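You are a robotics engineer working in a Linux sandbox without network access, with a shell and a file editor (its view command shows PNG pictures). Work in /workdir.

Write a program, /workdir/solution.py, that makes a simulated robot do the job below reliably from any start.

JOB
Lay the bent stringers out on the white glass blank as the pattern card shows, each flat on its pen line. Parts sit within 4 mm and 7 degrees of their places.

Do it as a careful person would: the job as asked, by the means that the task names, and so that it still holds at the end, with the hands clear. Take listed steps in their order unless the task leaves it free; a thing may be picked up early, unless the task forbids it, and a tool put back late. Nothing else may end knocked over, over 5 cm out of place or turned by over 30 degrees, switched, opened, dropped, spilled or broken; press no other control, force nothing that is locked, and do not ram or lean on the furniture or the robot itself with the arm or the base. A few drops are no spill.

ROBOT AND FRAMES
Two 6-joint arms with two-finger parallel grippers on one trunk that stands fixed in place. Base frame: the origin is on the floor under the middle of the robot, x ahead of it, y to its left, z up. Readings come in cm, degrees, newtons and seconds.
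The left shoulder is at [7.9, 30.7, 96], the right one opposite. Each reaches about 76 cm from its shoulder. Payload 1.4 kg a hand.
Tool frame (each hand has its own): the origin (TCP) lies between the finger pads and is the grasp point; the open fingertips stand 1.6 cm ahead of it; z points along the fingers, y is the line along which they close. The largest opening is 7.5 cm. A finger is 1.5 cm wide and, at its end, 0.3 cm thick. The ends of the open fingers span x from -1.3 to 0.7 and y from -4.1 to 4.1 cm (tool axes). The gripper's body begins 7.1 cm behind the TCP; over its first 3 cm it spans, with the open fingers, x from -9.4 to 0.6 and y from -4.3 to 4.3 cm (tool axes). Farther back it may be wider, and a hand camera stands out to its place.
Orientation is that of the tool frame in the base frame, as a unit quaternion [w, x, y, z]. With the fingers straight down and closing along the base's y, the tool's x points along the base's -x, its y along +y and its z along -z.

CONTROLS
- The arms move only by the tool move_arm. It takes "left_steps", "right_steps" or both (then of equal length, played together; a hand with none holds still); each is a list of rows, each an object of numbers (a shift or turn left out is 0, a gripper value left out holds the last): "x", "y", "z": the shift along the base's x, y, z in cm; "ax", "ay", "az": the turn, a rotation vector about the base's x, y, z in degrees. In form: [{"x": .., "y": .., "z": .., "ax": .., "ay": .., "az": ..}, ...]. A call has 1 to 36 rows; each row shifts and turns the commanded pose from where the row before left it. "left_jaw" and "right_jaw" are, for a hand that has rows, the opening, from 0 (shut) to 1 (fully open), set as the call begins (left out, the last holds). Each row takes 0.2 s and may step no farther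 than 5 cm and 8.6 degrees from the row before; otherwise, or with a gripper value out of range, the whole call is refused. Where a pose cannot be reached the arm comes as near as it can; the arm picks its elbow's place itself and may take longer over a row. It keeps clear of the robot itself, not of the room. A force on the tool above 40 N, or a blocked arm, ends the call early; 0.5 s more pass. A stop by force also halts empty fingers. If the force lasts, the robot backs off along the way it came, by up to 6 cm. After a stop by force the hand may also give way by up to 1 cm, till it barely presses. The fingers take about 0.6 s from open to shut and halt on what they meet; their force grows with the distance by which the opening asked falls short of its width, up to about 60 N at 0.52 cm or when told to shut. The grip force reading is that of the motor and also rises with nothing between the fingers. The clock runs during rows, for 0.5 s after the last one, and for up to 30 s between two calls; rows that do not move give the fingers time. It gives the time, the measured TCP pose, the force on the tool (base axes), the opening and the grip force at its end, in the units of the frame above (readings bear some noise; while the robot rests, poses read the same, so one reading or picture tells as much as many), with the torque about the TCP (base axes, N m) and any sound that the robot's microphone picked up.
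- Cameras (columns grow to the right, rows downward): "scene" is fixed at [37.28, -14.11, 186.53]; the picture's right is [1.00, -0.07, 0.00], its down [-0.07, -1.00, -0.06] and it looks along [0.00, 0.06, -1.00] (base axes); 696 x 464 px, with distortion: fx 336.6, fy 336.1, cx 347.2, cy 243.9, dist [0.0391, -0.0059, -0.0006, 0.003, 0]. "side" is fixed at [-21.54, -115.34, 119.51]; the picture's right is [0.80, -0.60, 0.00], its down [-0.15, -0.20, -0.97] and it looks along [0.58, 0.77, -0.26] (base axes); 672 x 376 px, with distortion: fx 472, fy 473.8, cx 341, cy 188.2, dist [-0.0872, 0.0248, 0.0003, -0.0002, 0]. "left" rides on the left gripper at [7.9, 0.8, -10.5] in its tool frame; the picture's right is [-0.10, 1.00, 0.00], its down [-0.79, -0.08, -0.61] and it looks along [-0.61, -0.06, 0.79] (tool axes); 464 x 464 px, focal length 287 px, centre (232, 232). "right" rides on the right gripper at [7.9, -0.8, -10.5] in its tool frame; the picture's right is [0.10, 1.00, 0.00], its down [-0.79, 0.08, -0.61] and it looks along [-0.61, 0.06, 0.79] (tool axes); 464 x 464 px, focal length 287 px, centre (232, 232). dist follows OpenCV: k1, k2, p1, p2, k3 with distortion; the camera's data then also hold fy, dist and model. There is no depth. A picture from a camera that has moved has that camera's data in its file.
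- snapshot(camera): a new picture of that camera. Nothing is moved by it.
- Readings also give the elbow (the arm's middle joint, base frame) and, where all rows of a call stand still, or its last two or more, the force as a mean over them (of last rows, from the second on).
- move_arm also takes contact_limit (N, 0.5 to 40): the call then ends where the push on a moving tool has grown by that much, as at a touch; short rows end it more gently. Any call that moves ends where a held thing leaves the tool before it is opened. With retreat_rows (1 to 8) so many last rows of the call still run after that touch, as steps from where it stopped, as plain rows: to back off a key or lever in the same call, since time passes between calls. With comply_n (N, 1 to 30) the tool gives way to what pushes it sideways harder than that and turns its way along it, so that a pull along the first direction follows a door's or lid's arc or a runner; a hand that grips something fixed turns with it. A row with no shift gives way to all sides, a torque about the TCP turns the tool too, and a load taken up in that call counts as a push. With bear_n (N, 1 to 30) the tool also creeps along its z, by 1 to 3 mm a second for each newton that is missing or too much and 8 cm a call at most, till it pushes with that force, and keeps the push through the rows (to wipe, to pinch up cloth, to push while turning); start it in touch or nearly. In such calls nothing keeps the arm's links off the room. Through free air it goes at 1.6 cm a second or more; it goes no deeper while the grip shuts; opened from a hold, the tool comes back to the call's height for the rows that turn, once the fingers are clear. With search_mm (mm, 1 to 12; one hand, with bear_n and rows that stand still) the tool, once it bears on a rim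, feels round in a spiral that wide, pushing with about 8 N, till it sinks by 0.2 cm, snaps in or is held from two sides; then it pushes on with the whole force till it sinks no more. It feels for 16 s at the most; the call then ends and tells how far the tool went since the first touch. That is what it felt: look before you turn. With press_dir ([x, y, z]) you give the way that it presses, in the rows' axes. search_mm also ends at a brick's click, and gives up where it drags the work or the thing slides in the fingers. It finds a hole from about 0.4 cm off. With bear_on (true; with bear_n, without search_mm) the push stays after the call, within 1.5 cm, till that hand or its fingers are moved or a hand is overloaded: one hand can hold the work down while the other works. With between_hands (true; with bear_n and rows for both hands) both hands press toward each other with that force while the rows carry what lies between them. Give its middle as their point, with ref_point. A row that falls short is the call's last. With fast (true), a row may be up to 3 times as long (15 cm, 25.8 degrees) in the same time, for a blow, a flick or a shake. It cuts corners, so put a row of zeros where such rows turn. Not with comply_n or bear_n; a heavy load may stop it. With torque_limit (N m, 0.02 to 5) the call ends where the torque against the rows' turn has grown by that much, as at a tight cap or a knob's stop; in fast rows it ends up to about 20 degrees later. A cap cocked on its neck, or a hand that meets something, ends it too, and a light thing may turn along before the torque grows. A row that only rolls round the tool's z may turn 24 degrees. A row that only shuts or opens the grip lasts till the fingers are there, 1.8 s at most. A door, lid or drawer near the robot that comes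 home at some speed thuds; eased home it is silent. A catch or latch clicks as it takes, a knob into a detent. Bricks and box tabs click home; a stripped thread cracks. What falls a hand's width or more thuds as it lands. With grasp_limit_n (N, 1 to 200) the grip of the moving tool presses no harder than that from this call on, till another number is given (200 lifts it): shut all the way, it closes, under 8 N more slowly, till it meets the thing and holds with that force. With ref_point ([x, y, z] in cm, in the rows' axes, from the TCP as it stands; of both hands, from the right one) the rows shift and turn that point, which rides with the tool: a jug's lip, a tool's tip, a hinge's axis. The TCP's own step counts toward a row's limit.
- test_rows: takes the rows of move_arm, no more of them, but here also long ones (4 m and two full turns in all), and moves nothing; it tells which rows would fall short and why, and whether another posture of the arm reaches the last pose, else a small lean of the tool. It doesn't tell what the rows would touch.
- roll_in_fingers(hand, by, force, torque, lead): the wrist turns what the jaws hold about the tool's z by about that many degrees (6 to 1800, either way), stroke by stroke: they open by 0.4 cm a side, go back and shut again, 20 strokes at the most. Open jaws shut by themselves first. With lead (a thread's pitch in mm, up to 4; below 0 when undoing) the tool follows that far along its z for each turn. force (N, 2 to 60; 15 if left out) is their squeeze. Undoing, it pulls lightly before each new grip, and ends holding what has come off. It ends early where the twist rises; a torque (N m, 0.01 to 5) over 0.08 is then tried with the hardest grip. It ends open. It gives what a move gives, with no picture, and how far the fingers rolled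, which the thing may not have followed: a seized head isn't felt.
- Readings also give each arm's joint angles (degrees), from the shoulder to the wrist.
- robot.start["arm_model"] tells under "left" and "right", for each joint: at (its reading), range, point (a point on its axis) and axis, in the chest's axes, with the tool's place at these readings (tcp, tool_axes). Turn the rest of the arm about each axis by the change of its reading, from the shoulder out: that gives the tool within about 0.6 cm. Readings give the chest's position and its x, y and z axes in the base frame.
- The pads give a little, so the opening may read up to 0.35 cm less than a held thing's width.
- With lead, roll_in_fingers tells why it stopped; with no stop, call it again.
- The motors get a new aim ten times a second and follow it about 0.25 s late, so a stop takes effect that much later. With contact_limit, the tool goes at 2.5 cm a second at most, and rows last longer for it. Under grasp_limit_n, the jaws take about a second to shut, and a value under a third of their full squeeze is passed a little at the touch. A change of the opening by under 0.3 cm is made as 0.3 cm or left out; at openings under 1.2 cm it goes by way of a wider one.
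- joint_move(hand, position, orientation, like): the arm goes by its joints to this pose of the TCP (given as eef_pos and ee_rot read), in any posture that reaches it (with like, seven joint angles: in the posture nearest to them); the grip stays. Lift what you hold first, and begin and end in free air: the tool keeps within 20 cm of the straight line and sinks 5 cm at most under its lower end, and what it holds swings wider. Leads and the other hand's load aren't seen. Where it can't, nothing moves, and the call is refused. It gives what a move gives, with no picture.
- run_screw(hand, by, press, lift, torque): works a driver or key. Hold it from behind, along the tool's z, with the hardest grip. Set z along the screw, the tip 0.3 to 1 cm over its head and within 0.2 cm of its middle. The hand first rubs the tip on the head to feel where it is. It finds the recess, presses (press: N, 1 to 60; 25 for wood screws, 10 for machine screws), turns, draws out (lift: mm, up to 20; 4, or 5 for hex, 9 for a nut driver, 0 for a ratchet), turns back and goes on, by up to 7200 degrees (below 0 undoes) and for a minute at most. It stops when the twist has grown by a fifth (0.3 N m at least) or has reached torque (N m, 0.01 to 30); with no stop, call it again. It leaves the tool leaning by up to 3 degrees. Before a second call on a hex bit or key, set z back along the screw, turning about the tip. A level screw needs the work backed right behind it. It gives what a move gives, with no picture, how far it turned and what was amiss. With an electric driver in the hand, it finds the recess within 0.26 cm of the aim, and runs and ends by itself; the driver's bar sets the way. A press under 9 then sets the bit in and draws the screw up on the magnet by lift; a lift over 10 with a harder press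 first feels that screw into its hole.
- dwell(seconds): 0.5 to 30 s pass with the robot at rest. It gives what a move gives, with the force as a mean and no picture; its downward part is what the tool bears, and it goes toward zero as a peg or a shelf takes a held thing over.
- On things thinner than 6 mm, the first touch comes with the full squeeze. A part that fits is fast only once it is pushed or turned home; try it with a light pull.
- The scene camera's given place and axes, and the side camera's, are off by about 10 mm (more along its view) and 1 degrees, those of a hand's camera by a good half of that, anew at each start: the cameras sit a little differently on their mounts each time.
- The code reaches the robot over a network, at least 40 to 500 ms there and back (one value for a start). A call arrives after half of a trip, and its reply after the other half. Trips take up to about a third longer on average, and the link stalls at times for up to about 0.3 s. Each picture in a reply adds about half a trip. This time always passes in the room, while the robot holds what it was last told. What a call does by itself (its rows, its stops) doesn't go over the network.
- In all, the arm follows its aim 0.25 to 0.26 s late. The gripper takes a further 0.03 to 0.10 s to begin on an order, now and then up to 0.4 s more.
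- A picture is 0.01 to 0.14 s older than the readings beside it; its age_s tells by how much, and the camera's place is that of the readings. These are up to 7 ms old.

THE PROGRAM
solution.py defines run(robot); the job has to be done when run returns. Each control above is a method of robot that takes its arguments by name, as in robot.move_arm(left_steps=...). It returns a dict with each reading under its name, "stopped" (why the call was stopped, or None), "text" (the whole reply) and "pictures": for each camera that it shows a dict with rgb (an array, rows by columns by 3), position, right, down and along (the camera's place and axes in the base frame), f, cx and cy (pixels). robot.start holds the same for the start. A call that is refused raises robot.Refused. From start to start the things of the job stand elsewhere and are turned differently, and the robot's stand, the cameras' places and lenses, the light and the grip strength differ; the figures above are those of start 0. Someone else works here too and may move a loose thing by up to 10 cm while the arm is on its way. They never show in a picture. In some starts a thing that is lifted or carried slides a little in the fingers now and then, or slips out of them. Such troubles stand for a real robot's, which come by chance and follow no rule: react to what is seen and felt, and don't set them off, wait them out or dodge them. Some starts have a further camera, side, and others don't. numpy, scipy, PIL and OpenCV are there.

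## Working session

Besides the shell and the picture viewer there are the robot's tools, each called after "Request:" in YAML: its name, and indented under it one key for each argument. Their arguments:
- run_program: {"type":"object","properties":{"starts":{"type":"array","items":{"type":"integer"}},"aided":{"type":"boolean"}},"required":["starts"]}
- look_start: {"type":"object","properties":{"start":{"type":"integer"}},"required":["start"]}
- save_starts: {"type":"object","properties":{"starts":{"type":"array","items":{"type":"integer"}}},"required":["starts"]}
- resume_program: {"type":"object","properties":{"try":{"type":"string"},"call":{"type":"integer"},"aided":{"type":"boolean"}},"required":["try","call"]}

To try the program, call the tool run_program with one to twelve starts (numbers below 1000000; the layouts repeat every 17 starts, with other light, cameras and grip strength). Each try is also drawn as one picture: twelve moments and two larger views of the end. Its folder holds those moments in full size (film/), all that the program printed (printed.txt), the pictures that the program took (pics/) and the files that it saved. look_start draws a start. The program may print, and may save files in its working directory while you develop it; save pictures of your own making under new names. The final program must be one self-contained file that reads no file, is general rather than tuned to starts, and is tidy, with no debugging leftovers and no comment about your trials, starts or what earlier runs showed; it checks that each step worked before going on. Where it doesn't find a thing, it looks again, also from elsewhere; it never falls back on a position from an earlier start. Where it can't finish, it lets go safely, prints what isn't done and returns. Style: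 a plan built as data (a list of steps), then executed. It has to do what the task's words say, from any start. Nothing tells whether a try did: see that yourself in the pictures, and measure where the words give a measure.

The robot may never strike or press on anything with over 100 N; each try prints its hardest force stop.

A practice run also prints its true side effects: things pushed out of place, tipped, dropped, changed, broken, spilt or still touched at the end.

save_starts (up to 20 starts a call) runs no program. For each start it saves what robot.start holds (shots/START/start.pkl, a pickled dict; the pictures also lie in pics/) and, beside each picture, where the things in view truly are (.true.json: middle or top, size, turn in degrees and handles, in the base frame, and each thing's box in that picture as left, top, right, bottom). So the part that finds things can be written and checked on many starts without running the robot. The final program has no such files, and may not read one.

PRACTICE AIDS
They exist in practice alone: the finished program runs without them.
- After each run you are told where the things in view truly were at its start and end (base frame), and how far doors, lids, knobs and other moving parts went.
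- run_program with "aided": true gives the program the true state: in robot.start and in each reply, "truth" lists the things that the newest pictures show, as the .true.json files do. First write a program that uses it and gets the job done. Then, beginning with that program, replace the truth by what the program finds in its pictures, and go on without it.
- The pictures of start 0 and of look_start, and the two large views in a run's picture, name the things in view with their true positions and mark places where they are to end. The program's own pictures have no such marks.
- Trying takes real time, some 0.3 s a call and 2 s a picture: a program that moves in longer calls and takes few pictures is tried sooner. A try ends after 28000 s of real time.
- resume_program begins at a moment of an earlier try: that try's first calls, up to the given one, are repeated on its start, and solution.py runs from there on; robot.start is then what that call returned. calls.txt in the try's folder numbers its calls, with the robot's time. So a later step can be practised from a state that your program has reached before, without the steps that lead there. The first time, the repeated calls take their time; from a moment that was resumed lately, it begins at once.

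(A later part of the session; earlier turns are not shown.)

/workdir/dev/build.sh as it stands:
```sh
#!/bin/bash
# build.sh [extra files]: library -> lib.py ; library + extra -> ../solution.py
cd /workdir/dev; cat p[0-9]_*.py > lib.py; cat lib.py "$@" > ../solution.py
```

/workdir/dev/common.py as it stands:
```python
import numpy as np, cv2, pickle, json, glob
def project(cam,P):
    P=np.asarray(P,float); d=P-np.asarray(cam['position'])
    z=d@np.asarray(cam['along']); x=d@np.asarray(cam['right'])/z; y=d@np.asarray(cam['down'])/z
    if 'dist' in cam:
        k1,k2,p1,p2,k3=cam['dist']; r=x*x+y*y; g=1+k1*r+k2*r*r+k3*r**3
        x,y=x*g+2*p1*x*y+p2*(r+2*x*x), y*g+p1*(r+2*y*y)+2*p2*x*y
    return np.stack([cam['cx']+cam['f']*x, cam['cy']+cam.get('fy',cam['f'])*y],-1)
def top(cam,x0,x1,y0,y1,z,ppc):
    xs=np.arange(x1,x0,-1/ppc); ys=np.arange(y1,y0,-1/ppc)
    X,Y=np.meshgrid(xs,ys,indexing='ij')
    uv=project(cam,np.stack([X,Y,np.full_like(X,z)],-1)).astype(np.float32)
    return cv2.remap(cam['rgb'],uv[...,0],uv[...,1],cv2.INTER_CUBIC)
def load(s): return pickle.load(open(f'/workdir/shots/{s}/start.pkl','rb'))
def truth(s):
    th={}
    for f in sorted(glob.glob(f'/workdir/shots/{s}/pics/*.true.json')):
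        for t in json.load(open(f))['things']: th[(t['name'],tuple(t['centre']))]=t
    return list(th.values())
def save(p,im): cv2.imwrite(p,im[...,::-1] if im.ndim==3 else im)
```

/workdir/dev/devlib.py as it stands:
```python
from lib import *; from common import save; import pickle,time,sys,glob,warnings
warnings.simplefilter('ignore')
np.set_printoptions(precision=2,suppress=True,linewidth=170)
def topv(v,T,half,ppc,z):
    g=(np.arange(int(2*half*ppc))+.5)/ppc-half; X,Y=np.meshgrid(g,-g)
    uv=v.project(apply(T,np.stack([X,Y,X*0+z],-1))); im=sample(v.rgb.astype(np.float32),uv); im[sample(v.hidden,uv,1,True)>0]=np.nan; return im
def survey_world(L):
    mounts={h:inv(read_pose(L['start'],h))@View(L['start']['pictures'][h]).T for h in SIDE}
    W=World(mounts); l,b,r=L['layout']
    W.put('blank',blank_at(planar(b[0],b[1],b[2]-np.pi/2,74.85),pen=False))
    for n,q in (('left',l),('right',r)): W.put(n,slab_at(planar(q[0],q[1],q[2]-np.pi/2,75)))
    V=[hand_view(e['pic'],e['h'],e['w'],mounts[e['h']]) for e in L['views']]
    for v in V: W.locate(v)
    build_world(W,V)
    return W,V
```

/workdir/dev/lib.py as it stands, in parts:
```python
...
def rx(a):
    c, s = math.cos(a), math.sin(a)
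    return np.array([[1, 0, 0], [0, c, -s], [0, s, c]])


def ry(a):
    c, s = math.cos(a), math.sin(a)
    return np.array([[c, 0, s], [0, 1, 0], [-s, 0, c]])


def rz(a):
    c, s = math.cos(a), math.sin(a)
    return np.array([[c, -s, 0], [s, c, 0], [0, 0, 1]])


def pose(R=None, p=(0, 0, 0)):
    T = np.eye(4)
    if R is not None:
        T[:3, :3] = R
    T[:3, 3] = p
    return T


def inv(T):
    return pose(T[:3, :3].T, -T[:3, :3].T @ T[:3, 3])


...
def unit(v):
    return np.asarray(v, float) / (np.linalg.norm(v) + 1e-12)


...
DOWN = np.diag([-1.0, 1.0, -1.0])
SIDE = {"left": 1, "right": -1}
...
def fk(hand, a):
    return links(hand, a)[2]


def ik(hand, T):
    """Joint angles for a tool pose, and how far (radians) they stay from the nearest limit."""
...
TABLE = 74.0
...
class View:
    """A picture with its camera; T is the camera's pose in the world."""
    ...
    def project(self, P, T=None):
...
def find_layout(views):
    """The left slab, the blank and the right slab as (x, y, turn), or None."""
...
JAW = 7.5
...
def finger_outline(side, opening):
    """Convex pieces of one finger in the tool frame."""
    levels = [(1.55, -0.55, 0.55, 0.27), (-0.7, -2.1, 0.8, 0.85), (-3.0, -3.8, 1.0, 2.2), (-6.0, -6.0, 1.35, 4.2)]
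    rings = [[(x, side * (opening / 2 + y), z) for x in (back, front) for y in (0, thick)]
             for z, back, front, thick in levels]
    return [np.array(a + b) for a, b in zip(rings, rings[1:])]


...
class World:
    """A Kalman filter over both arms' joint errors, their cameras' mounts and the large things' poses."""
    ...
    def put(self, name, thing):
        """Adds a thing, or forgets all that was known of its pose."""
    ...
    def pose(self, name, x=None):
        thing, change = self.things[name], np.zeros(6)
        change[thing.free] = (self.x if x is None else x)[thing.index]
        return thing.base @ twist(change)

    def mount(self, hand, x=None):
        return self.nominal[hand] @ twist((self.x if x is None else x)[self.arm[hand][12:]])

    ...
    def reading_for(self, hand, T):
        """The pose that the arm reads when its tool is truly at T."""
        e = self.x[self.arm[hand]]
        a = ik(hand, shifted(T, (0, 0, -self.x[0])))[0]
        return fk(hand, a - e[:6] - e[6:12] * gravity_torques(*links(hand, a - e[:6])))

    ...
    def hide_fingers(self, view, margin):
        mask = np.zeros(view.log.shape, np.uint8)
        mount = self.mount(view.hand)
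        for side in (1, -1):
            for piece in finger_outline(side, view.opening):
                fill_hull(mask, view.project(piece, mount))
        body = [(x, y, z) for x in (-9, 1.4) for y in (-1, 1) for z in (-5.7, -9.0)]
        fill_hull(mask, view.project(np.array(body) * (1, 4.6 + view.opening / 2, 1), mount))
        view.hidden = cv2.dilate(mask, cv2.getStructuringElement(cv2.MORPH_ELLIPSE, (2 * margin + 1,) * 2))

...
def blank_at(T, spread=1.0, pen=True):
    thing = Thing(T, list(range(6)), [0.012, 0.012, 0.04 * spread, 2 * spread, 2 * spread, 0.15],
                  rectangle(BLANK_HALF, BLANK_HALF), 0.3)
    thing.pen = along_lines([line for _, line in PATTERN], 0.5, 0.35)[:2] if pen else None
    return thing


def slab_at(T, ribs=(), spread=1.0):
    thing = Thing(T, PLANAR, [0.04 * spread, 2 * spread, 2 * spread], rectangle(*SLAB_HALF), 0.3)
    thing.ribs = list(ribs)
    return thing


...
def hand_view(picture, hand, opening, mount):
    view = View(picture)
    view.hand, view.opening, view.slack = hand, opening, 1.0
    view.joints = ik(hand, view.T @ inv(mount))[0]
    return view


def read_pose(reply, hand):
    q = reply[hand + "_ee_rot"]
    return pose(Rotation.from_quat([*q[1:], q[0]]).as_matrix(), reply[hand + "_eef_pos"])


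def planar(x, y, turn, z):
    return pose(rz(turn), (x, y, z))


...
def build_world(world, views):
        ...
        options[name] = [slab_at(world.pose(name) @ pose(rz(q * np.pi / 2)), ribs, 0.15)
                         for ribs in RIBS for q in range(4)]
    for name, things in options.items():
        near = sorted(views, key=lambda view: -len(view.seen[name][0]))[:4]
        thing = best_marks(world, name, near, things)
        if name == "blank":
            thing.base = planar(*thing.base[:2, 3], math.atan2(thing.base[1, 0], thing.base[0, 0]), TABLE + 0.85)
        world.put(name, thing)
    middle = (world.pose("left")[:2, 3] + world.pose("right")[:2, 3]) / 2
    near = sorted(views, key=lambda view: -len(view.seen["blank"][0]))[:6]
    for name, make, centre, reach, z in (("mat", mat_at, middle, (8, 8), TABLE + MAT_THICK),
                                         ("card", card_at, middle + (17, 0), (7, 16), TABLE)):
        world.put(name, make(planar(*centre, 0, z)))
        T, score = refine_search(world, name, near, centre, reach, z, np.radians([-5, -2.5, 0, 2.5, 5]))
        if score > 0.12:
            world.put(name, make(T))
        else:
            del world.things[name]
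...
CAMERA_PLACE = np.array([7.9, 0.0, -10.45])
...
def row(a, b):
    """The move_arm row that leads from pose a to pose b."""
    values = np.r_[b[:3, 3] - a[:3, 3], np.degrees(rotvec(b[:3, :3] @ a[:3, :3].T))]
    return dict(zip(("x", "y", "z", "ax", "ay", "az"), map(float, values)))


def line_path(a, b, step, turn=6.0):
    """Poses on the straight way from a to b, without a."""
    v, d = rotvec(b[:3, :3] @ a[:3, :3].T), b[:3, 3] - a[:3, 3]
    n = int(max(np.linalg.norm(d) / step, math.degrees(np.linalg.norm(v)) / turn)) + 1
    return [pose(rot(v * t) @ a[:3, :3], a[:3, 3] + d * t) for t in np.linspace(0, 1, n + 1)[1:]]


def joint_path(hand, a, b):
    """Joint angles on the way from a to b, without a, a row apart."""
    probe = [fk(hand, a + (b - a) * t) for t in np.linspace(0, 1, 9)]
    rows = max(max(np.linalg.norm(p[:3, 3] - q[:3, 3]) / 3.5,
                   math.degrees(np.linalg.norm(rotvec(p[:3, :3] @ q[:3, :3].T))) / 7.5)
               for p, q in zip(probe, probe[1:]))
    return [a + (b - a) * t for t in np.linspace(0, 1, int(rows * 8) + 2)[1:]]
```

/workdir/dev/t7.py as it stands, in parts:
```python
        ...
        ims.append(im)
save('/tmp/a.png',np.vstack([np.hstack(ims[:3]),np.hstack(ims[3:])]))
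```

Request:
run_program:
  starts: [13]

```text
start 13: the program ran to its end; ended at 170 s after 114 calls; force stops 0; side effects: none; picture: runs/006_start13/film.png
truly, at the start (base frame, cm): white glass blank middle [43.5, -2.5, 74.5], turned -90.0 degrees; long corner stringer middle [34.8, 26.4, 75.4], turned 163.0 degrees; long corner stringer middle [40.0, 36.5, 75.4], turned 146.0 degrees; long corner stringer middle [38.8, 25.3, 75.8], turned 132.0 degrees; long corner stringer middle [53.6, 29.2, 75.8], turned -54.0 degrees; hook stringer middle [37.8, 20.0, 75.8], turned -99.0 degrees; hook stringer middle [45.7, 18.7, 75.8], turned -99.0 degrees; short corner stringer middle [39.4, -9.6, 74.9], turned -41.0 degrees; short corner stringer middle [31.5, -43.4, 74.1], turned 179.0 degrees; short corner stringer middle [52.5, -39.8, 75.7], turned 53.0 degrees; short corner stringer middle [49.6, -26.8, 75.8], turned -32.0 degrees; square loop stringer middle [36.3, -45.6, 75.1], turned 13.0 degrees; square loop stringer middle [40.1, -30.0, 75.8], turned 165.0 degrees; zigzag stringer middle [48.1, -39.1, 75.8], turned -77.0 degrees; zigzag stringer middle [52.8, -38.0, 75.8], turned -77.0 degrees; ribbed cooling slab middle [44.6, 25.9, 74.8], turned -99.0 degrees
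truly, at the end (base frame, cm): white glass blank middle [43.5, -2.5, 74.5], turned -90.0 degrees; long corner stringer middle [34.8, 26.4, 75.4], turned 163.0 degrees; long corner stringer middle [40.0, 36.5, 75.4], turned 146.0 degrees; long corner stringer middle [38.8, 25.3, 75.8], turned 132.0 degrees; long corner stringer middle [53.6, 29.2, 75.8], turned -54.0 degrees; hook stringer middle [37.8, 20.0, 75.8], turned -99.0 degrees; hook stringer middle [45.7, 18.7, 75.8], turned -99.0 degrees; short corner stringer middle [39.4, -9.6, 74.9], turned -41.0 degrees; short corner stringer middle [31.5, -43.4, 74.1], turned 179.0 degrees; short corner stringer middle [52.5, -39.8, 75.7], turned 53.0 degrees; short corner stringer middle [49.6, -26.8, 75.8], turned -32.0 degrees; square loop stringer middle [36.3, -45.6, 75.1], turned 13.0 degrees; square loop stringer middle [40.1, -30.0, 75.8], turned 165.0 degrees; zigzag stringer middle [48.1, -39.1, 75.8], turned -77.0 degrees; zigzag stringer middle [52.8, -38.0, 75.8], turned -77.0 degrees; pattern card middle [67.0, -3.5, 88.3], turned -91.0 degrees
```

```bash
cd /workdir/dev; cat > t8.py <<'EOF'
from devlib import *
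L=pickle.load(open('../runs/006_start13/log.pkl','rb'))
prev=None
for e in L:
    c=ik(e['h'],e['cmd'])[0]; a=ik(e['h'],e['T'])[0]
    r=e['r']
    if e['tag'] in('rand','wait'):
        print(e['tag'],'dcmd',np.degrees(c-pc),'dq',np.degrees(a-pa),'lag',np.degrees(a-c))
    else:
        print(e['tag'],'cmd',e['cmd'][:3,3],'T',e['T'][:3,3],'F',r['left_contact_force'],r.get('left_mean force'),r['stopped'],'%.1f'%r['clock'])
    pc,pa=c,a
EOF
python t8.py | awk 'NR<30 || (NR>40 && NR<52) || NR>52'
```

```text
 cmd [40. -2. 87.] T [40.02 -2.23 87.22] F [-6.2, 6.3, -1.0] [-4.95, 4.75, -0.93] None 2.6
 cmd [40. -2. 79.] T [40.   -2.17 79.31] F [0.1, 0.1, 1.7] [-0.75, 0.55, 1.42] None 4.7
rand dcmd [ 0.03 -0.03  0.16  0.03 -0.13  0.09] dq [ 0.   -0.18  1.12 -0.46  0.05 -0.  ] lag [-0.1   0.14 -0.26  0.48 -0.14 -0.48]
wait dcmd [0. 0. 0. 0. 0. 0.] dq [ 0.    0.13 -0.22  0.1   0.   -0.  ] lag [-0.1   0.26 -0.48  0.58 -0.14 -0.48]
rand dcmd [ 0.29  0.27 -0.34 -0.34 -0.02 -0.08] dq [ 0.25  0.08  0.01 -0.49 -0.12 -0.02] lag [-0.15  0.07 -0.13  0.43 -0.24 -0.42]
rand dcmd [-0.91 -0.29 -0.14  0.13  0.02 -0.09] dq [-0.74  0.   -0.48 -0.02  0.12  0.05] lag [ 0.02  0.37 -0.48  0.28 -0.14 -0.28]
rand dcmd [ 0.68  0.32  0.28  0.52 -0.03  0.17] dq [ 0.65 -0.06  0.29  0.35 -0.03  0.04] lag [-0.01 -0.01 -0.47  0.1  -0.14 -0.41]
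rand dcmd [ 0.12 -0.24 -0.15 -0.57  0.05 -0.03] dq [ 0.09  0.   -0.3  -0.02 -0.03 -0.09] lag [-0.05  0.23 -0.62  0.65 -0.22 -0.46]
rand dcmd [-0.48 -0.08  0.15  0.37  0.17  0.03] dq [-0.4   0.04  0.03  0.16  0.1   0.17] lag [ 0.03  0.35 -0.74  0.44 -0.29 -0.32]
wait dcmd [0. 0. 0. 0. 0. 0.] dq [-0.    0.04 -0.1   0.06 -0.    0.  ] lag [ 0.03  0.4  -0.84  0.51 -0.29 -0.32]
rand dcmd [ 0.09  0.02  0.24  0.24 -0.37  0.29] dq [ 0.12 -0.15  0.85 -0.2  -0.12 -0.  ] lag [ 0.05  0.22 -0.23  0.07 -0.04 -0.61]
rand dcmd [ 0.5   0.23 -0.13 -0.45  0.68  0.11] dq [ 0.33  0.1  -0.09 -0.03  0.32  0.36] lag [-0.11  0.09 -0.19  0.49 -0.39 -0.37]
rand dcmd [ 0.11  0.13  0.02 -0.22 -0.37 -0.33] dq [ 0.1  -0.08  0.54 -0.45  0.    0.01] lag [-0.12 -0.13  0.32  0.26 -0.03 -0.03]
rand dcmd [-0.77 -0.23  0.02  0.48 -0.29 -0.33] dq [-0.64  0.14 -0.51  0.3  -0.09 -0.16] lag [ 0.01  0.25 -0.21  0.08  0.18  0.14]
rand dcmd [ 0.1  -0.68  0.76 -0.42  0.46  0.04] dq [ 0.14 -0.56  1.06 -0.43  0.09 -0.02] lag [ 0.04  0.37  0.09  0.07 -0.19  0.08]
wait dcmd [0. 0. 0. 0. 0. 0.] dq [ 0.01  0.01 -0.07  0.06  0.   -0.01] lag [ 0.05  0.38  0.03  0.13 -0.19  0.07]
rand dcmd [ 1.01  1.25 -0.55 -0.85 -0.14  0.47] dq [ 0.85  0.83 -0.77 -0.54 -0.04  0.07] lag [-0.12 -0.03 -0.19  0.44 -0.1  -0.33]
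rand dcmd [-0.29 -0.97  0.59  0.44 -0.36  0.13] dq [-0.12 -0.57  0.9  -0.06 -0.22  0.23] lag [ 0.06  0.36  0.11 -0.07  0.04 -0.22]
rand dcmd [-0.48  1.31 -0.82  0.34  0.14 -1.01] dq [-0.61  0.99 -1.35  0.42  0.25 -0.2 ] lag [-0.07  0.05 -0.42  0.01  0.14  0.59]
rand dcmd [-0.66 -0.69  0.2   0.96 -0.19  1.39] dq [-0.52 -0.37  0.8   0.16 -0.2   0.18] lag [ 0.07  0.36  0.18 -0.79  0.14 -0.62]
rand dcmd [ 0.5   0.47 -0.51 -1.02  0.5  -0.33] dq [ 0.3   0.01 -0.62  0.03  0.19  0.39] lag [-0.13 -0.1   0.06  0.25 -0.17  0.1 ]
wait dcmd [0. 0. 0. 0. 0. 0.] dq [ 0.03  0.02 -0.01 -0.01  0.   -0.03] lag [-0.1  -0.09  0.06  0.24 -0.17  0.07]
rand dcmd [ 0.22 -1.08 -0.45 -0.33  0.13 -0.02] dq [ 0.18 -0.31 -0.98  0.23 -0.01 -0.06] lag [-0.14  0.69 -0.47  0.81 -0.31  0.03]
rand dcmd [-0.16 -0.24  1.11  0.06 -0.61 -0.18] dq [-0.09 -0.4   1.   -0.35 -0.06 -0.02] lag [-0.07  0.53 -0.58  0.39  0.24  0.19]
rand dcmd [-1.04  0.73 -0.73  0.69  0.32 -0.21] dq [-0.87  0.05  0.12 -0.   -0.15 -0.05] lag [ 0.1  -0.15  0.27 -0.3  -0.22  0.35]
rand dcmd [ 1.47 -0.57  1.    0.31  0.46  0.48] dq [ 1.35 -0.09  0.54  0.34  0.23  0.02] lag [-0.02  0.33 -0.19 -0.27 -0.45 -0.11]
rand dcmd [ 0.44  1.22 -0.63 -1.79 -0.56 -1.35] dq [ 0.32  0.46 -0.31 -0.96 -0.07 -0.43] lag [-0.14 -0.43  0.14  0.56  0.03  0.81]
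wait dcmd [0. 0. 0. 0. 0. 0.] dq [-0.05  0.49 -0.55 -0.02  0.07 -0.18] lag [-0.19  0.06 -0.41  0.54  0.1   0.63]
rand dcmd [-2.21 -0.59 -0.64  0.4  -0.91  1.04] dq [-2.02  0.01 -1.11  0.19 -0.72  0.19] lag [ 0.01  0.65 -0.88  0.33  0.3  -0.22]
rand dcmd [-0.03  0.29 -0.03 -0.03 -0.18 -0.22] dq [ 0.01 -0.08  0.66 -0.49 -0.07 -0.13] lag [ 0.03  0.15  0.14 -0.   -0.13 -0.16]
rand dcmd [ 0.19 -0.17 -0.08  0.25  0.08  0.09] dq [ 0.1   0.08 -0.37  0.2   0.07  0.02] lag [-0.06  0.41 -0.15 -0.06 -0.14 -0.23]
rand dcmd [-0.19  0.08 -0.05 -0.27 -0.04  0.16] dq [-0.09  0.09 -0.41  0.01 -0.19 -0.02] lag [ 0.03  0.42 -0.52  0.22 -0.29 -0.41]
rand dcmd [ 0.15 -0.13  0.1  -0.08  0.14  0.08] dq [ 0.19  0.15 -0.45  0.3   0.    0.04] lag [ 0.06  0.7  -1.07  0.61 -0.43 -0.44]
rand dcmd [-0.08  0.33 -0.11  0.22  0.03 -0.1 ] dq [-0.18 -0.29  0.92 -0.48  0.18  0.07] lag [-0.04  0.07 -0.04 -0.1  -0.28 -0.27]
wait dcmd [0. 0. 0. 0. 0. 0.] dq [0. 0. 0. 0. 0. 0.] lag [-0.04  0.07 -0.04 -0.1  -0.28 -0.27]
rand dcmd [-0.02 -0.34 -0.01  0.3   0.01 -0.31] dq [-0.01  0.03 -0.06  0.19  0.02 -0.1 ] lag [-0.04  0.45 -0.09 -0.2  -0.28 -0.07]
rand dcmd [-0.08  0.15  0.04 -0.2   0.13  0.22] dq [-0.03  0.04 -0.07  0.04 -0.    0.03] lag [ 0.01  0.34 -0.21  0.04 -0.41 -0.26]
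rand dcmd [ 0.02 -0.2  -0.02 -0.34  0.02  0.21] dq [ 0.07 -0.27  0.57 -0.3   0.    0.05] lag [ 0.05  0.27  0.39  0.07 -0.44 -0.41]
rand dcmd [-0.09 -0.02 -0.13  0.06 -0.52 -0.33] dq [-0.1   0.11 -1.25  0.17 -0.09 -0.13] lag [ 0.05  0.4  -0.73  0.18 -0.01 -0.22]
 cmd [40. -2. 79.] T [40.07 -2.1  79.03] F [-1.6, 0.4, -0.1] [-0.19, 0.25, 0.23] None 71.9
down cmd [40.  -2.  78.8] T [39.92 -2.01 78.88] F [2.2, -2.6, -0.1] [2.51, -1.81, 0.65] None 74.9
down cmd [40.  -2.  78.7] T [39.92 -2.   78.85] F [-0.5, 0.2, 1.3] [0.08, 0.15, 0.65] None 76.4
down cmd [40.  -2.  78.6] T [39.92 -2.   78.83] F [0.5, -1.7, 0.9] [0.82, -0.33, 0.99] None 78.0
down cmd [40.  -2.  78.5] T [39.91 -2.02 78.76] F [0.9, -0.2, 2.2] [0.96, -0.45, 1.24] None 79.5
down cmd [40.  -2.  78.4] T [39.92 -2.01 78.69] F [-2.8, 2.3, 1.9] [-2.52, 2.31, 1.75] None 81.0
down cmd [40.  -2.  78.3] T [39.94 -2.04 78.55] F [-2.5, 3.0, 2.0] [-2.42, 1.95, 1.24] None 82.6
down cmd [40.  -2.  78.2] T [39.98 -2.06 78.42] F [-2.8, 1.6, 1.4] [-2.39, 1.74, 1.28] None 84.2
down cmd [40.  -2.  78.1] T [39.98 -2.05 78.41] F [-2.4, 1.8, 1.2] [-1.97, 1.91, 1.38] None 85.6
down cmd [40. -2. 78.] T [39.92 -2.04 78.24] F [0.0, -0.8, 1.4] [0.43, 0.0, 1.18] None 87.3
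down cmd [40.  -2.  77.9] T [39.93 -2.03 78.09] F [-0.7, 1.0, 2.4] [-2.93, 2.33, 1.59] None 88.8
down cmd [40.  -2.  77.8] T [39.93 -2.03 78.04] F [-3.2, 3.6, 1.6] [-2.87, 2.53, 1.76] None 90.3
down cmd [40.  -2.  77.7] T [39.94 -2.03 77.93] F [-3.2, 2.5, 1.7] [-3.08, 2.51, 1.54] None 91.9
down cmd [40.  -2.  77.6] T [39.87 -2.   77.76] F [2.0, -1.9, 1.4] [-0.49, 0.56, 1.47] None 93.5
down cmd [40.  -2.  77.5] T [39.89 -2.02 77.67] F [0.6, -0.3, 1.2] [0.81, -0.49, 1.28] None 95.0
down cmd [40.  -2.  77.4] T [39.91 -2.03 77.63] F [-1.8, 1.8, 1.8] [-1.57, 1.47, 1.34] None 96.5
down cmd [40.  -2.  77.3] T [39.91 -2.   77.55] F [-3.9, 3.8, 0.8] [-3.82, 3.29, 1.29] None 98.0
down cmd [40.  -2.  77.2] T [39.91 -2.01 77.45] F [-3.7, 2.7, 0.8] [-2.16, 1.47, 1.63] None 99.5
down cmd [40.  -2.  77.1] T [39.94 -2.06 77.36] F [-2.5, 2.5, 2.2] [-2.34, 1.95, 1.39] None 101.0
down cmd [40. -2. 77.] T [39.95 -2.03 77.2 ] F [-4.5, 2.0, 1.6] [-3.41, 3.1, 1.32] None 102.6
down cmd [40.  -2.  76.9] T [39.96 -2.04 77.15] F [-3.3, 2.0, 1.2] [-3.08, 2.83, 1.32] None 104.1
down cmd [40.  -2.  76.8] T [39.89 -2.02 77.  ] F [1.3, -1.0, 0.8] [0.25, 0.11, 0.79] None 105.6
down cmd [40.  -2.  76.7] T [39.91 -2.02 76.97] F [-1.1, 1.4, 2.2] [-1.33, 1.25, 1.07] None 107.1
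down cmd [40.  -2.  76.6] T [39.95 -2.04 76.87] F [-0.6, -0.8, 2.1] [-0.26, 0.78, 1.64] None 108.6
down cmd [40.  -2.  76.5] T [39.91 -1.96 76.69] F [0.8, -0.7, 1.5] [0.28, -0.23, 1.35] None 110.2
down cmd [40.  -2.  76.4] T [39.9  -1.96 76.64] F [-3.5, 3.6, 2.2] [-3.35, 2.9, 1.38] None 111.7
down cmd [40.  -2.  76.3] T [39.88 -1.97 76.59] F [-5.8, 4.7, 2.6] [-6.55, 5.11, 2.97] None 113.2
down cmd [40.  -2.  76.2] T [39.9  -1.94 76.57] F [-6.2, 4.4, 4.8] [-5.98, 5.23, 3.84] None 114.7
down cmd [40.  -2.  76.1] T [39.86 -1.97 76.55] F [-5.9, 5.2, 4.4] [-5.52, 4.88, 5.45] None 116.2
down cmd [40. -2. 76.] T [39.88 -1.95 76.56] F [0.4, -1.7, 6.7] [0.67, 0.29, 6.62] None 117.7
down cmd [40.  -2.  75.9] T [39.88 -1.96 76.51] F [-5.1, 5.1, 6.3] [-4.86, 4.05, 7.3] None 119.3
down cmd [40.  -2.  75.8] T [39.86 -1.96 76.49] F [-3.8, 3.1, 9.6] [-1.3, 1.67, 8.52] None 120.8
down cmd [40.  -2.  75.7] T [39.82 -1.97 76.45] F [-4.3, 3.5, 10.7] [1.15, -0.4, 10.97] None 122.4
down cmd [40.  -2.  75.6] T [39.77 -2.02 76.43] F [-3.8, 4.0, 11.2] [-3.81, 4.08, 11.1] None 123.8
down cmd [40.  -2.  75.5] T [39.76 -2.02 76.42] F [1.9, -0.2, 13.2] [1.06, -0.1, 12.94] None 125.4
down cmd [40.  -2.  75.4] T [39.76 -2.02 76.42] F [3.1, -1.3, 14.0] [2.53, -0.98, 13.69] None 127.0
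down cmd [40.  -2.  75.3] T [39.75 -2.01 76.4 ] F [4.3, -2.0, 16.3] [-0.15, 1.49, 14.94] None 128.5
down cmd [40.  -2.  75.2] T [39.73 -2.02 76.38] F [4.0, -1.1, 16.7] [4.34, -2.12, 17.25] None 130.1
down cmd [40.  -2.  75.1] T [39.71 -2.01 76.4 ] F [2.8, -2.7, 18.5] [3.91, -1.45, 18.36] None 131.6
down cmd [40. -2. 75.] T [39.7  -2.   76.37] F [4.3, -1.1, 20.3] [3.79, -1.3, 19.62] None 133.1
up cmd [40.   -2.   75.15] T [39.73 -2.01 76.4 ] F [-2.7, 2.9, 16.8] [-2.75, 3.26, 16.42] None 134.7
up cmd [40.  -2.  75.3] T [39.72 -2.02 76.43] F [4.4, -1.9, 17.3] [3.93, -1.28, 15.96] None 136.2
up cmd [40.   -2.   75.45] T [39.73 -2.02 76.45] F [4.2, -1.2, 14.9] [4.1, -1.79, 14.52] None 137.7
up cmd [40.  -2.  75.6] T [39.78 -2.   76.47] F [5.0, -2.8, 13.0] [4.32, -2.84, 13.72] None 139.3
up cmd [40.   -2.   75.75] T [39.77 -2.03 76.48] F [-2.8, 2.4, 11.3] [-1.95, 2.68, 10.87] None 140.8
up cmd [40.  -2.  75.9] T [39.79 -2.02 76.52] F [0.4, 0.5, 9.7] [0.07, 0.58, 9.19] None 142.3
up cmd [40.   -2.   76.05] T [39.77 -2.05 76.57] F [4.1, -2.1, 6.2] [3.97, -1.69, 6.82] None 143.8
up cmd [40.  -2.  76.2] T [39.81 -2.03 76.57] F [-3.5, 3.7, 5.5] [-2.54, 2.41, 4.94] None 145.4
up cmd [40.   -2.   76.35] T [39.79 -2.02 76.62] F [5.7, -3.6, 5.0] [4.96, -3.6, 4.66] None 146.9
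up cmd [40.  -2.  76.5] T [39.78 -2.06 76.64] F [-0.6, 0.8, 1.1] [-0.11, 0.79, 2.38] None 148.5
up cmd [40.   -2.   76.65] T [39.81 -2.03 76.66] F [1.0, -1.0, 0.6] [1.35, -1.13, 0.91] None 150.0
up cmd [40.  -2.  76.8] T [39.87 -1.99 76.68] F [0.2, 0.8, -0.8] [0.88, -1.04, -0.49] None 151.5
up cmd [40.   -2.   76.95] T [39.98 -2.08 76.8 ] F [-1.3, 1.6, -1.1] [-0.62, 0.56, -1.24] None 153.0
up cmd [40.  -2.  77.1] T [40.   -2.08 76.85] F [5.9, -5.3, -2.3] [5.89, -4.51, -1.7] None 154.5
up cmd [40.   -2.   77.25] T [39.97 -2.05 76.96] F [3.5, -2.0, -1.0] [4.25, -3.55, -1.87] None 156.0
up cmd [40.  -2.  77.4] T [39.9  -2.07 77.  ] F [2.2, -1.7, -2.6] [2.01, -1.57, -2.59] None 157.5
 cmd [40. -2. 79.] T [39.87 -1.98 78.71] F [0.8, -0.4, -2.4] [0.45, -0.66, -2.45] None 159.3
limit cmd [40. -2. 74.] T [39.93 -2.05 78.72] F [0.8, -0.6, -0.5] None stopped in row 4 (left hand): the force on the tool changed by as much as was asked; the commanded pose now lies on the row's line, as far along as the tool got 160.9
after cmd [39.93 -2.05 78.72] T [39.96 -2.08 78.74] F [-4.9, 3.4, 0.3] [-2.72, 2.52, -0.17] None 162.4
after cmd [39.93 -2.05 80.72] T [40.   -2.01 80.37] F [6.7, -4.8, -0.6] [4.31, -3.63, -1.28] None 164.1
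limit cmd [39.93 -2.05 76.72] T [39.9  -1.96 80.24] F [-0.9, -0.1, -0.2] None stopped in row 6 (left hand): the force on the tool changed by as much as was asked; the commanded pose now lies on the row's line, as far along as the tool got 166.3
after cmd [39.9  -1.96 80.24] T [40.03 -2.06 80.32] F [-5.1, 4.4, -0.1] [-3.9, 3.09, 0.02] None 167.8
 cmd [40. -2. 79.] T [39.93 -2.12 79.33] F [-0.2, 1.4, 2.1] [-0.46, 0.82, 1.75] None 169.6
```

```bash
cd /workdir/dev; cat > t9.py <<'EOF'
from devlib import *
from common import *
pts=[]
for s in range(17):
    T=truth(s)
    card=[t for t in T if 'card' in t['name']]; mat=[t for t in T if t['name'].endswith('mat')]
    sl=[t for t in T if 'slab' in t['name']]; b=[t for t in T if 'blank' in t['name']][0]
    hooks=[t['centre'] for t in T if 'hook' in t['name']]; zz=[t['centre'] for t in T if 'zig' in t['name']]
    print(s,'card',[(t['centre'][:2],t['yaw']) for t in card],'mat',[t['centre'][:2] for t in mat],'slabs',[(t['centre'][:2],t['yaw']) for t in sl],'blank',b['centre'][:2],'hooks',np.mean(hooks,0)[:2],'zz',np.mean(zz,0)[:2])
print(set(t['name'] for s in range(17) for t in truth(s)))
im=np.full((900,1400,3),255,np.uint8)
for s in range(17):
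    for t in truth(s):
        if 'stringer' in t['name']:
            c={'l':(0,0,0),'sh':(255,0,0),'h':(255,150,0),'z':(0,0,255),'sq':(0,160,0)}; n=t['name']; k=c.get(n[:2],c.get(n[0]))
            cv2.circle(im,(int(600-t['centre'][1]*10),int(850-t['centre'][0]*10)),4,k,-1)
for x in range(10,80,10): cv2.line(im,(0,850-x*10),(1400,850-x*10),(200,200,200),1); cv2.putText(im,str(x),(0,850-x*10),0,.5,(0,0,0))
for y in range(-70,60,10): cv2.line(im,(600-y*10,0),(600-y*10,900),(200,200,200),1); cv2.putText(im,str(y),(600-y*10,890),0,.5,(0,0,0))
save('/tmp/a.png',im[100:])
EOF
python t9.py
```

```text
0 card [] mat [] slabs [] blank [46.6, -11.2] hooks [45.75  9.2 ] zz [ 51.65 -50.7 ]
1 card [] mat [] slabs [([48.5, 30.5], -81.0), ([44.9, -28.1], -100.0)] blank [45.6, -1.1] hooks [47.75 23.4 ] zz [ 49.9 -34. ]
2 card [] mat [] slabs [([45.8, -32.5], -100.0), ([50.2, 26.8], -97.0)] blank [49.2, 0.0] hooks [47.6  20.15] zz [ 50.75 -38.4 ]
3 card [] mat [] slabs [([40.9, 15.9], -94.0)] blank [43.5, -12.5] hooks [38.6  9.1] zz [ 48.65 -44.6 ]
4 card [] mat [] slabs [([38.2, 27.9], -93.0)] blank [37.9, -0.6] hooks [36.1 21.1] zz [ 41.85 -40.  ]
5 card [] mat [] slabs [([42.4, -33.7], -83.0)] blank [43.5, -2.5] hooks [37.   19.35] zz [ 48.8 -38. ]
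6 card [] mat [] slabs [([46.2, 26.6], -94.0)] blank [48.5, -2.5] hooks [43.85 19.9 ] zz [ 54.   -36.25]
7 card [] mat [] slabs [([42.7, -34.7], -86.0)] blank [43.5, -7.5] hooks [40.7 18.1] zz [ 49.  -39.2]
8 card [([56.7, -12.5], -90.0)] mat [] slabs [([33.4, -44.3], -73.0), ([32.5, 16.0], -90.0)] blank [32.2, -12.6] hooks [30.7  9.1] zz [ 40.5 -47.4]
9 card [] mat [] slabs [] blank [38.9, -17.0] hooks [38.35  9.2 ] zz [ 51.5  -48.35]
10 card [] mat [] slabs [([43.2, -39.6], -92.0), ([44.7, 17.4], -92.0)] blank [42.8, -11.5] hooks [42.8 10.6] zz [ 49.   -44.75]
11 card [] mat [] slabs [] blank [47.6, -5.9] hooks [49.4  13.25] zz [ 55.   -42.85]
12 card [] mat [] slabs [([34.3, -38.6], -89.0)] blank [38.6, -12.3] hooks [33.4 19.4] zz [ 40.4  -43.45]
13 card [] mat [] slabs [([44.6, 25.9], -99.0)] blank [43.5, -2.5] hooks [41.75 19.35] zz [ 50.45 -38.55]
14 card [] mat [] slabs [([48.4, 25.7], -90.0)] blank [49.6, -2.8] hooks [46.6  18.75] zz [ 55.75 -44.35]
15 card [] mat [] slabs [([30.7, -50.7], -95.0), ([31.3, 14.9], -78.0)] blank [28.6, -16.6] hooks [31.    7.75] zz [ 36.2 -56.1]
16 card [] mat [] slabs [([37.8, 23.2], -103.0)] blank [35.9, -8.6] hooks [34.5 16.9] zz [ 44.2  -43.75]
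{'square loop stringer', 'yellow pane', 'matchbox', 'zigzag stringer', 'short candle', 'ribbed cooling slab', 'pattern card', 'hook stringer', 'white glass blank', 'short corner stringer', 'long corner stringer'}
```

View /tmp/a.png

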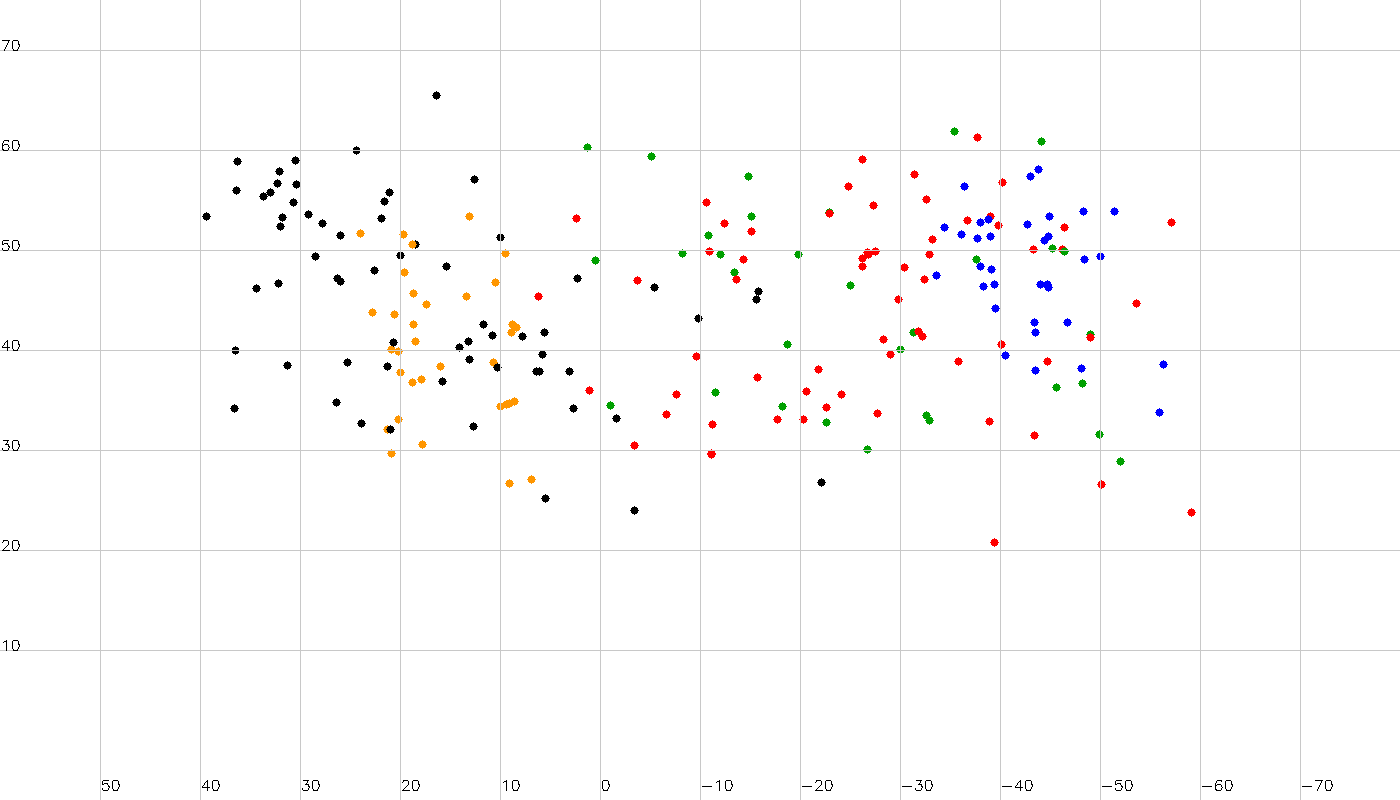

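```bash
cd /workdir/dev; cat > t10.py <<'EOF'
from devlib import *
L=pickle.load(open('../runs/005_start3/log.pkl','rb'))
W,V=survey_world(L)
pickle.dump((W,V),open('/tmp/w3.pkl','wb'))
out=[]
for h in SIDE:
    vs=[v for v in V if v.hand==h]
    mx=np.percentile([v.rgb for v in vs],85,axis=0)
    im=(255*(mx/255)**0.5).astype(np.uint8)
    im=cv2.resize(im,None,fx=2,fy=2,interpolation=cv2.INTER_CUBIC)
    v=vs[0]
    for s in (1,-1):
        for piece in finger_outline(s,v.opening):
            uv=v.project(piece,W.mount(h))*2+.5
            for r in (uv[:4],uv[4:]): cv2.polylines(im,[r[[0,1,3,2]].round().astype(np.int32)],True,(255,0,0),1)
            for k in range(4): cv2.line(im,tuple(uv[k].round().astype(int)),tuple(uv[k+4].round().astype(int)),(0,255,0),1)
    out.append(im[340:])
save('/tmp/a.png',np.vstack(out))
EOF
python t10.py
```

```text
(no output)
```

View /tmp/a.png

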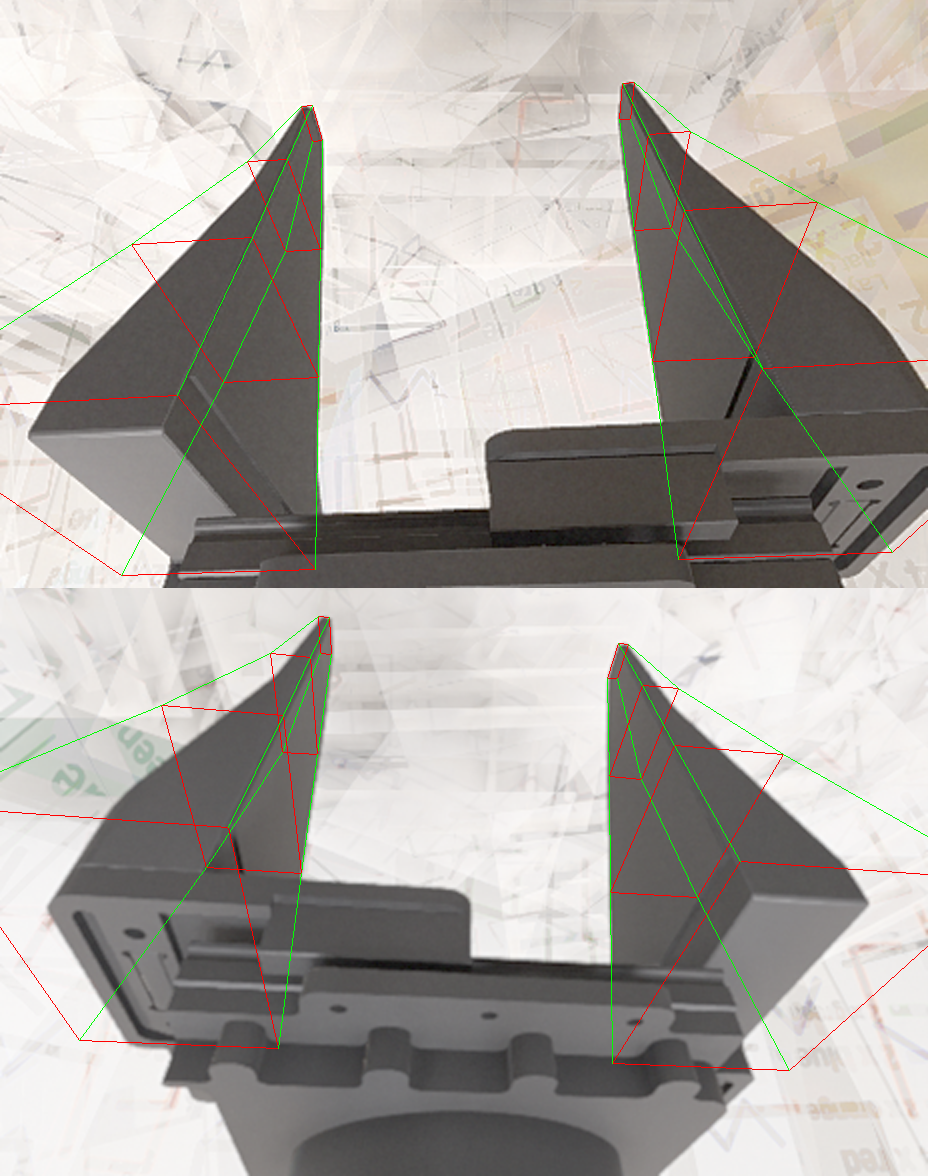

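```bash
cd /workdir/dev; python - <<'EOF'
s=open('p3_world.py').read()
s=s.replace("levels = [(1.55, -0.55, 0.55, 0.27), (-0.7, -2.1, 0.8, 0.85), (-3.0, -3.8, 1.0, 2.2), (-6.0, -6.0, 1.35, 4.2)]",
"levels = [(1.55, -0.55, 0.55, 0.27), (-0.7, -2.1, 0.8, 0.5), (-3.0, -3.8, 1.0, 1.1), (-6.6, -6.4, 1.4, 2.0)]")
s=s.replace("(1, 4.6 + view.opening / 2, 1)","(1, 2.6 + view.opening / 2, 1)")
open('p3_world.py','w').write(s)
EOF
cat >> p5_arm.py <<'EOF'


class Trouble(Exception):
    """A step did not work."""


class Arm:
    """One arm. It is aimed with true tool poses, which the world's model turns into what the joints must read."""

    def __init__(self, robot, world, hand):
        self.robot, self.world, self.hand = robot, world, hand
        self.read(robot.start)
        self.command = self.reading
        self.error = np.eye(4)
        self.rest = pose(rz(0.8 * SIDE[hand]) @ DOWN, (21.0, 46.0 * SIDE[hand], 96.0))

    def read(self, reply):
        self.reading = read_pose(reply, self.hand)
        self.joints = ik(self.hand, self.reading)[0]
        self.opening = reply[self.hand + "_width"]
        self.force = np.array(reply.get(self.hand + "_mean force", reply[self.hand + "_contact_force"]))

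    def tool(self):
        return self.error @ self.world.tool(self.hand, self.joints)

    def aim(self, T):
        return self.world.reading_for(self.hand, inv(self.error) @ T)

    def play(self, poses, opening=None, **options):
        """Commands the poses, a row each; tells whether they all ran."""
        if opening is not None:
            options[self.hand + "_jaw"] = float(np.clip(opening / JAW, 0, 1))
        for first in range(0, len(poses), 36):
            path = [self.command] + poses[first:first + 36]
            rows = {self.hand + "_steps": [row(a, b) for a, b in zip(path, path[1:])]}
            reply = self.robot.move_arm(**rows, **options)
            self.read(reply)
            astray = np.linalg.norm(path[-1][:3, 3] - self.reading[:3, 3]) > 2.5
            self.command = self.reading if reply["stopped"] or astray else path[-1]
            if reply["stopped"] or astray:
                print("STOP", self.hand, reply["stopped"], path[-1][:3, 3], self.reading[:3, 3])
                return False
        return True

    def slide(self, T, step=1.5, still=2, **options):
        """Goes straight to a true pose."""
        goal = self.aim(T)
        return self.play(line_path(self.command, goal, step) + [goal] * still, **options)

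    def route(self, goal):
        """Joint angles on a way to a pose that keeps the hand clear of the room, by way of a high pose if need be."""
        a, b = ik(self.hand, self.command)[0], ik(self.hand, goal)[0]
        floor = min(self.command[2, 3], goal[2, 3], 84.0) - 0.7
        wanted = min(2.5, *(self.room(q) - 0.3 for q in (a, b)))
        ways = [[a, b]] + [[a, np.r_[(a[0] + b[0]) / 2, np.radians(high), 0, (a[5] + b[5]) / 2], b]
                           for high in ((10, 0, -25), (0, 0, -10), (-10, 5, -2))]
        ways.append([a, np.r_[a[0], np.radians([-5, 5, -5, 0]), a[5]], np.r_[b[0], np.radians([-5, 5, -5, 0]), b[5]], b])
        paths = [sum((joint_path(self.hand, p, q) for p, q in zip(way, way[1:])), []) for way in ways]
        lack = [max(0, max(max(wanted - self.room(q), floor - fk(self.hand, q)[2, 3]) for q in path)) for path in paths]
        return paths[int(np.argmin(lack))]

    def room(self, joints, opening=JAW):
        return room(self.hand, joints, opening, self.world.card())

    def travel(self, T, still=3, **options):
        """Goes through free air to a true pose."""
        self.error = np.eye(4)
        goal = self.aim(T)
        return self.play([fk(self.hand, a) for a in self.route(goal)] + [goal] * still, **options)

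    def look_pose(self, target, distance, azimuth):
        """A free pose that shows the target, as near as may be to the given distance and direction."""
        for yaw, pitch, roll, scale in LOOK_CHOICES:
            R = rz(azimuth + yaw) @ ry(pitch) @ rx(roll) @ DOWN
            T = pose(R, target - R @ (CAMERA_PLACE + distance * scale * unit([-0.42, 0, 0.91])))
            a, margin = ik(self.hand, self.aim(T))
            if margin > 0.06 and T[2, 3] > 81 and self.room(a) > 2.5:
                return T
        return None

    def picture(self):
        picture = self.robot.snapshot(camera=self.hand)["pictures"][self.hand]
        return hand_view(picture, self.hand, self.opening, self.world.nominal[self.hand])


LOOK_CHOICES = sorted(itertools.product(np.radians(np.arange(-180, 180, 15)), np.radians([0, 10, -10, 20, -20, -30]),
                                        np.radians([0, 12, -12, 24, -24]), (1, 0.85, 1.15)),
                      key=lambda c: abs(c[0]) + 2 * abs(c[1]) + 2.5 * abs(c[2]) + 2 * abs(c[3] - 1))
EOF
python - <<'EOF'
s=open('/workdir/dev/p3_world.py').read()
s=s.replace('''    def mount(self, hand, x=None):''','''    def middle(self):
        return (self.pose("left")[:2, 3] + self.pose("right")[:2, 3]) / 2

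    def card(self):
        """The card's pose; until it has been seen, the nearest that it could have."""
        if "card" in self.things:
            return self.pose("card")
        return planar(*(self.middle() + (14, 0) if self.things else (48, -8)), 0, TABLE)

    def mount(self, hand, x=None):''')
s=s.replace('''    middle = (world.pose("left")[:2, 3] + world.pose("right")[:2, 3]) / 2
    near''','''    middle = world.middle()
    near''')
open('/workdir/dev/p3_world.py','w').write(s)
EOF
cat > probe4.py <<'EOF'
import pickle
SURVEY=[(0,-5,0),(0,8,-70),(-7,14,-35),(8,14,20),(-6,28,0),(7,27,-90),(-11,38,35),(-3,46,-30),(10,44,10),(15,33,50),(17,18,-20),(3,30,80),(-12,22,-80),(-10,3,-40),(11,0,-45)]
def run(robot):
    mounts={h:inv(read_pose(robot.start,h))@View(robot.start['pictures'][h]).T for h in SIDE}
    W=World(mounts); arms={h:Arm(robot,W,h) for h in SIDE}
    for m in arms.values(): m.travel(m.rest,opening=7.5)
    sc=robot.snapshot(camera='scene')
    lay=find_layout([View(sc['pictures']['scene'])]); l,b,r=lay
    W.put('blank',blank_at(planar(b[0],b[1],b[2]-np.pi/2,74.85),pen=False))
    for n,q in (('left',l),('right',r)): W.put(n,slab_at(planar(q[0],q[1],q[2]-np.pi/2,75)))
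    log=dict(scene=sc['pictures']['scene'],truth=[sc['truth']],start=robot.start,views=[],layout=lay)
    mid=W.middle()
    for h,m in arms.items():
        s=SIDE[h]
        for dx,dy,az in SURVEY:
            T=m.look_pose(np.array([mid[0]+dx,mid[1]+s*dy,75]),26,s*math.radians(az))
            if T is None: print('no look',h,dx,dy); continue
            m.travel(T); r=robot.snapshot(camera=h); log['truth'].append(r['truth'])
            log['views'].append(dict(h=h,T=m.reading.copy(),w=m.opening,pic=r['pictures'][h]))
        m.travel(m.rest)
    pickle.dump(log,open('log.pkl','wb'))
EOF
./build.sh probe4.py; python - <<'EOF'
from lib import *
for high in ((10, 0, -25), (0, 0, -10), (-10, 5, -2),(-5,5,-5)):
    print(fk('left',np.radians([0,*high,0,0])).round(2)[:3])
print(np.degrees(ik('left',pose(DOWN,(40,-2,79)))[0]), np.degrees(ik('left',pose(rz(.8)@DOWN,(21,46,96)))[0]))
EOF
```

```text
[[-0.97  0.    0.26 39.72]
 [ 0.    1.    0.   30.  ]
 [-0.26  0.   -0.97 99.3 ]]
[[ -0.98   0.     0.17  32.34]
 [  0.     1.     0.    30.  ]
 [ -0.17   0.    -0.98 103.97]]
[[ -0.99   0.     0.12  25.86]
 [  0.     1.     0.    30.  ]
 [ -0.12   0.    -0.99 105.72]]
[[-1.0000e+00  0.0000e+00  9.0000e-02  2.7910e+01]
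 [ 0.0000e+00  1.0000e+00  0.0000e+00  3.0000e+01]
 [-9.0000e-02  0.0000e+00 -1.0000e+00  1.0398e+02]]
[-39.80557109  62.09444686 -36.14492714 -25.94951972  -0.
  39.80557109] [ 46.67868037  -1.69819858  20.82388713 -19.12568854  -0.
  -0.84205676]
```

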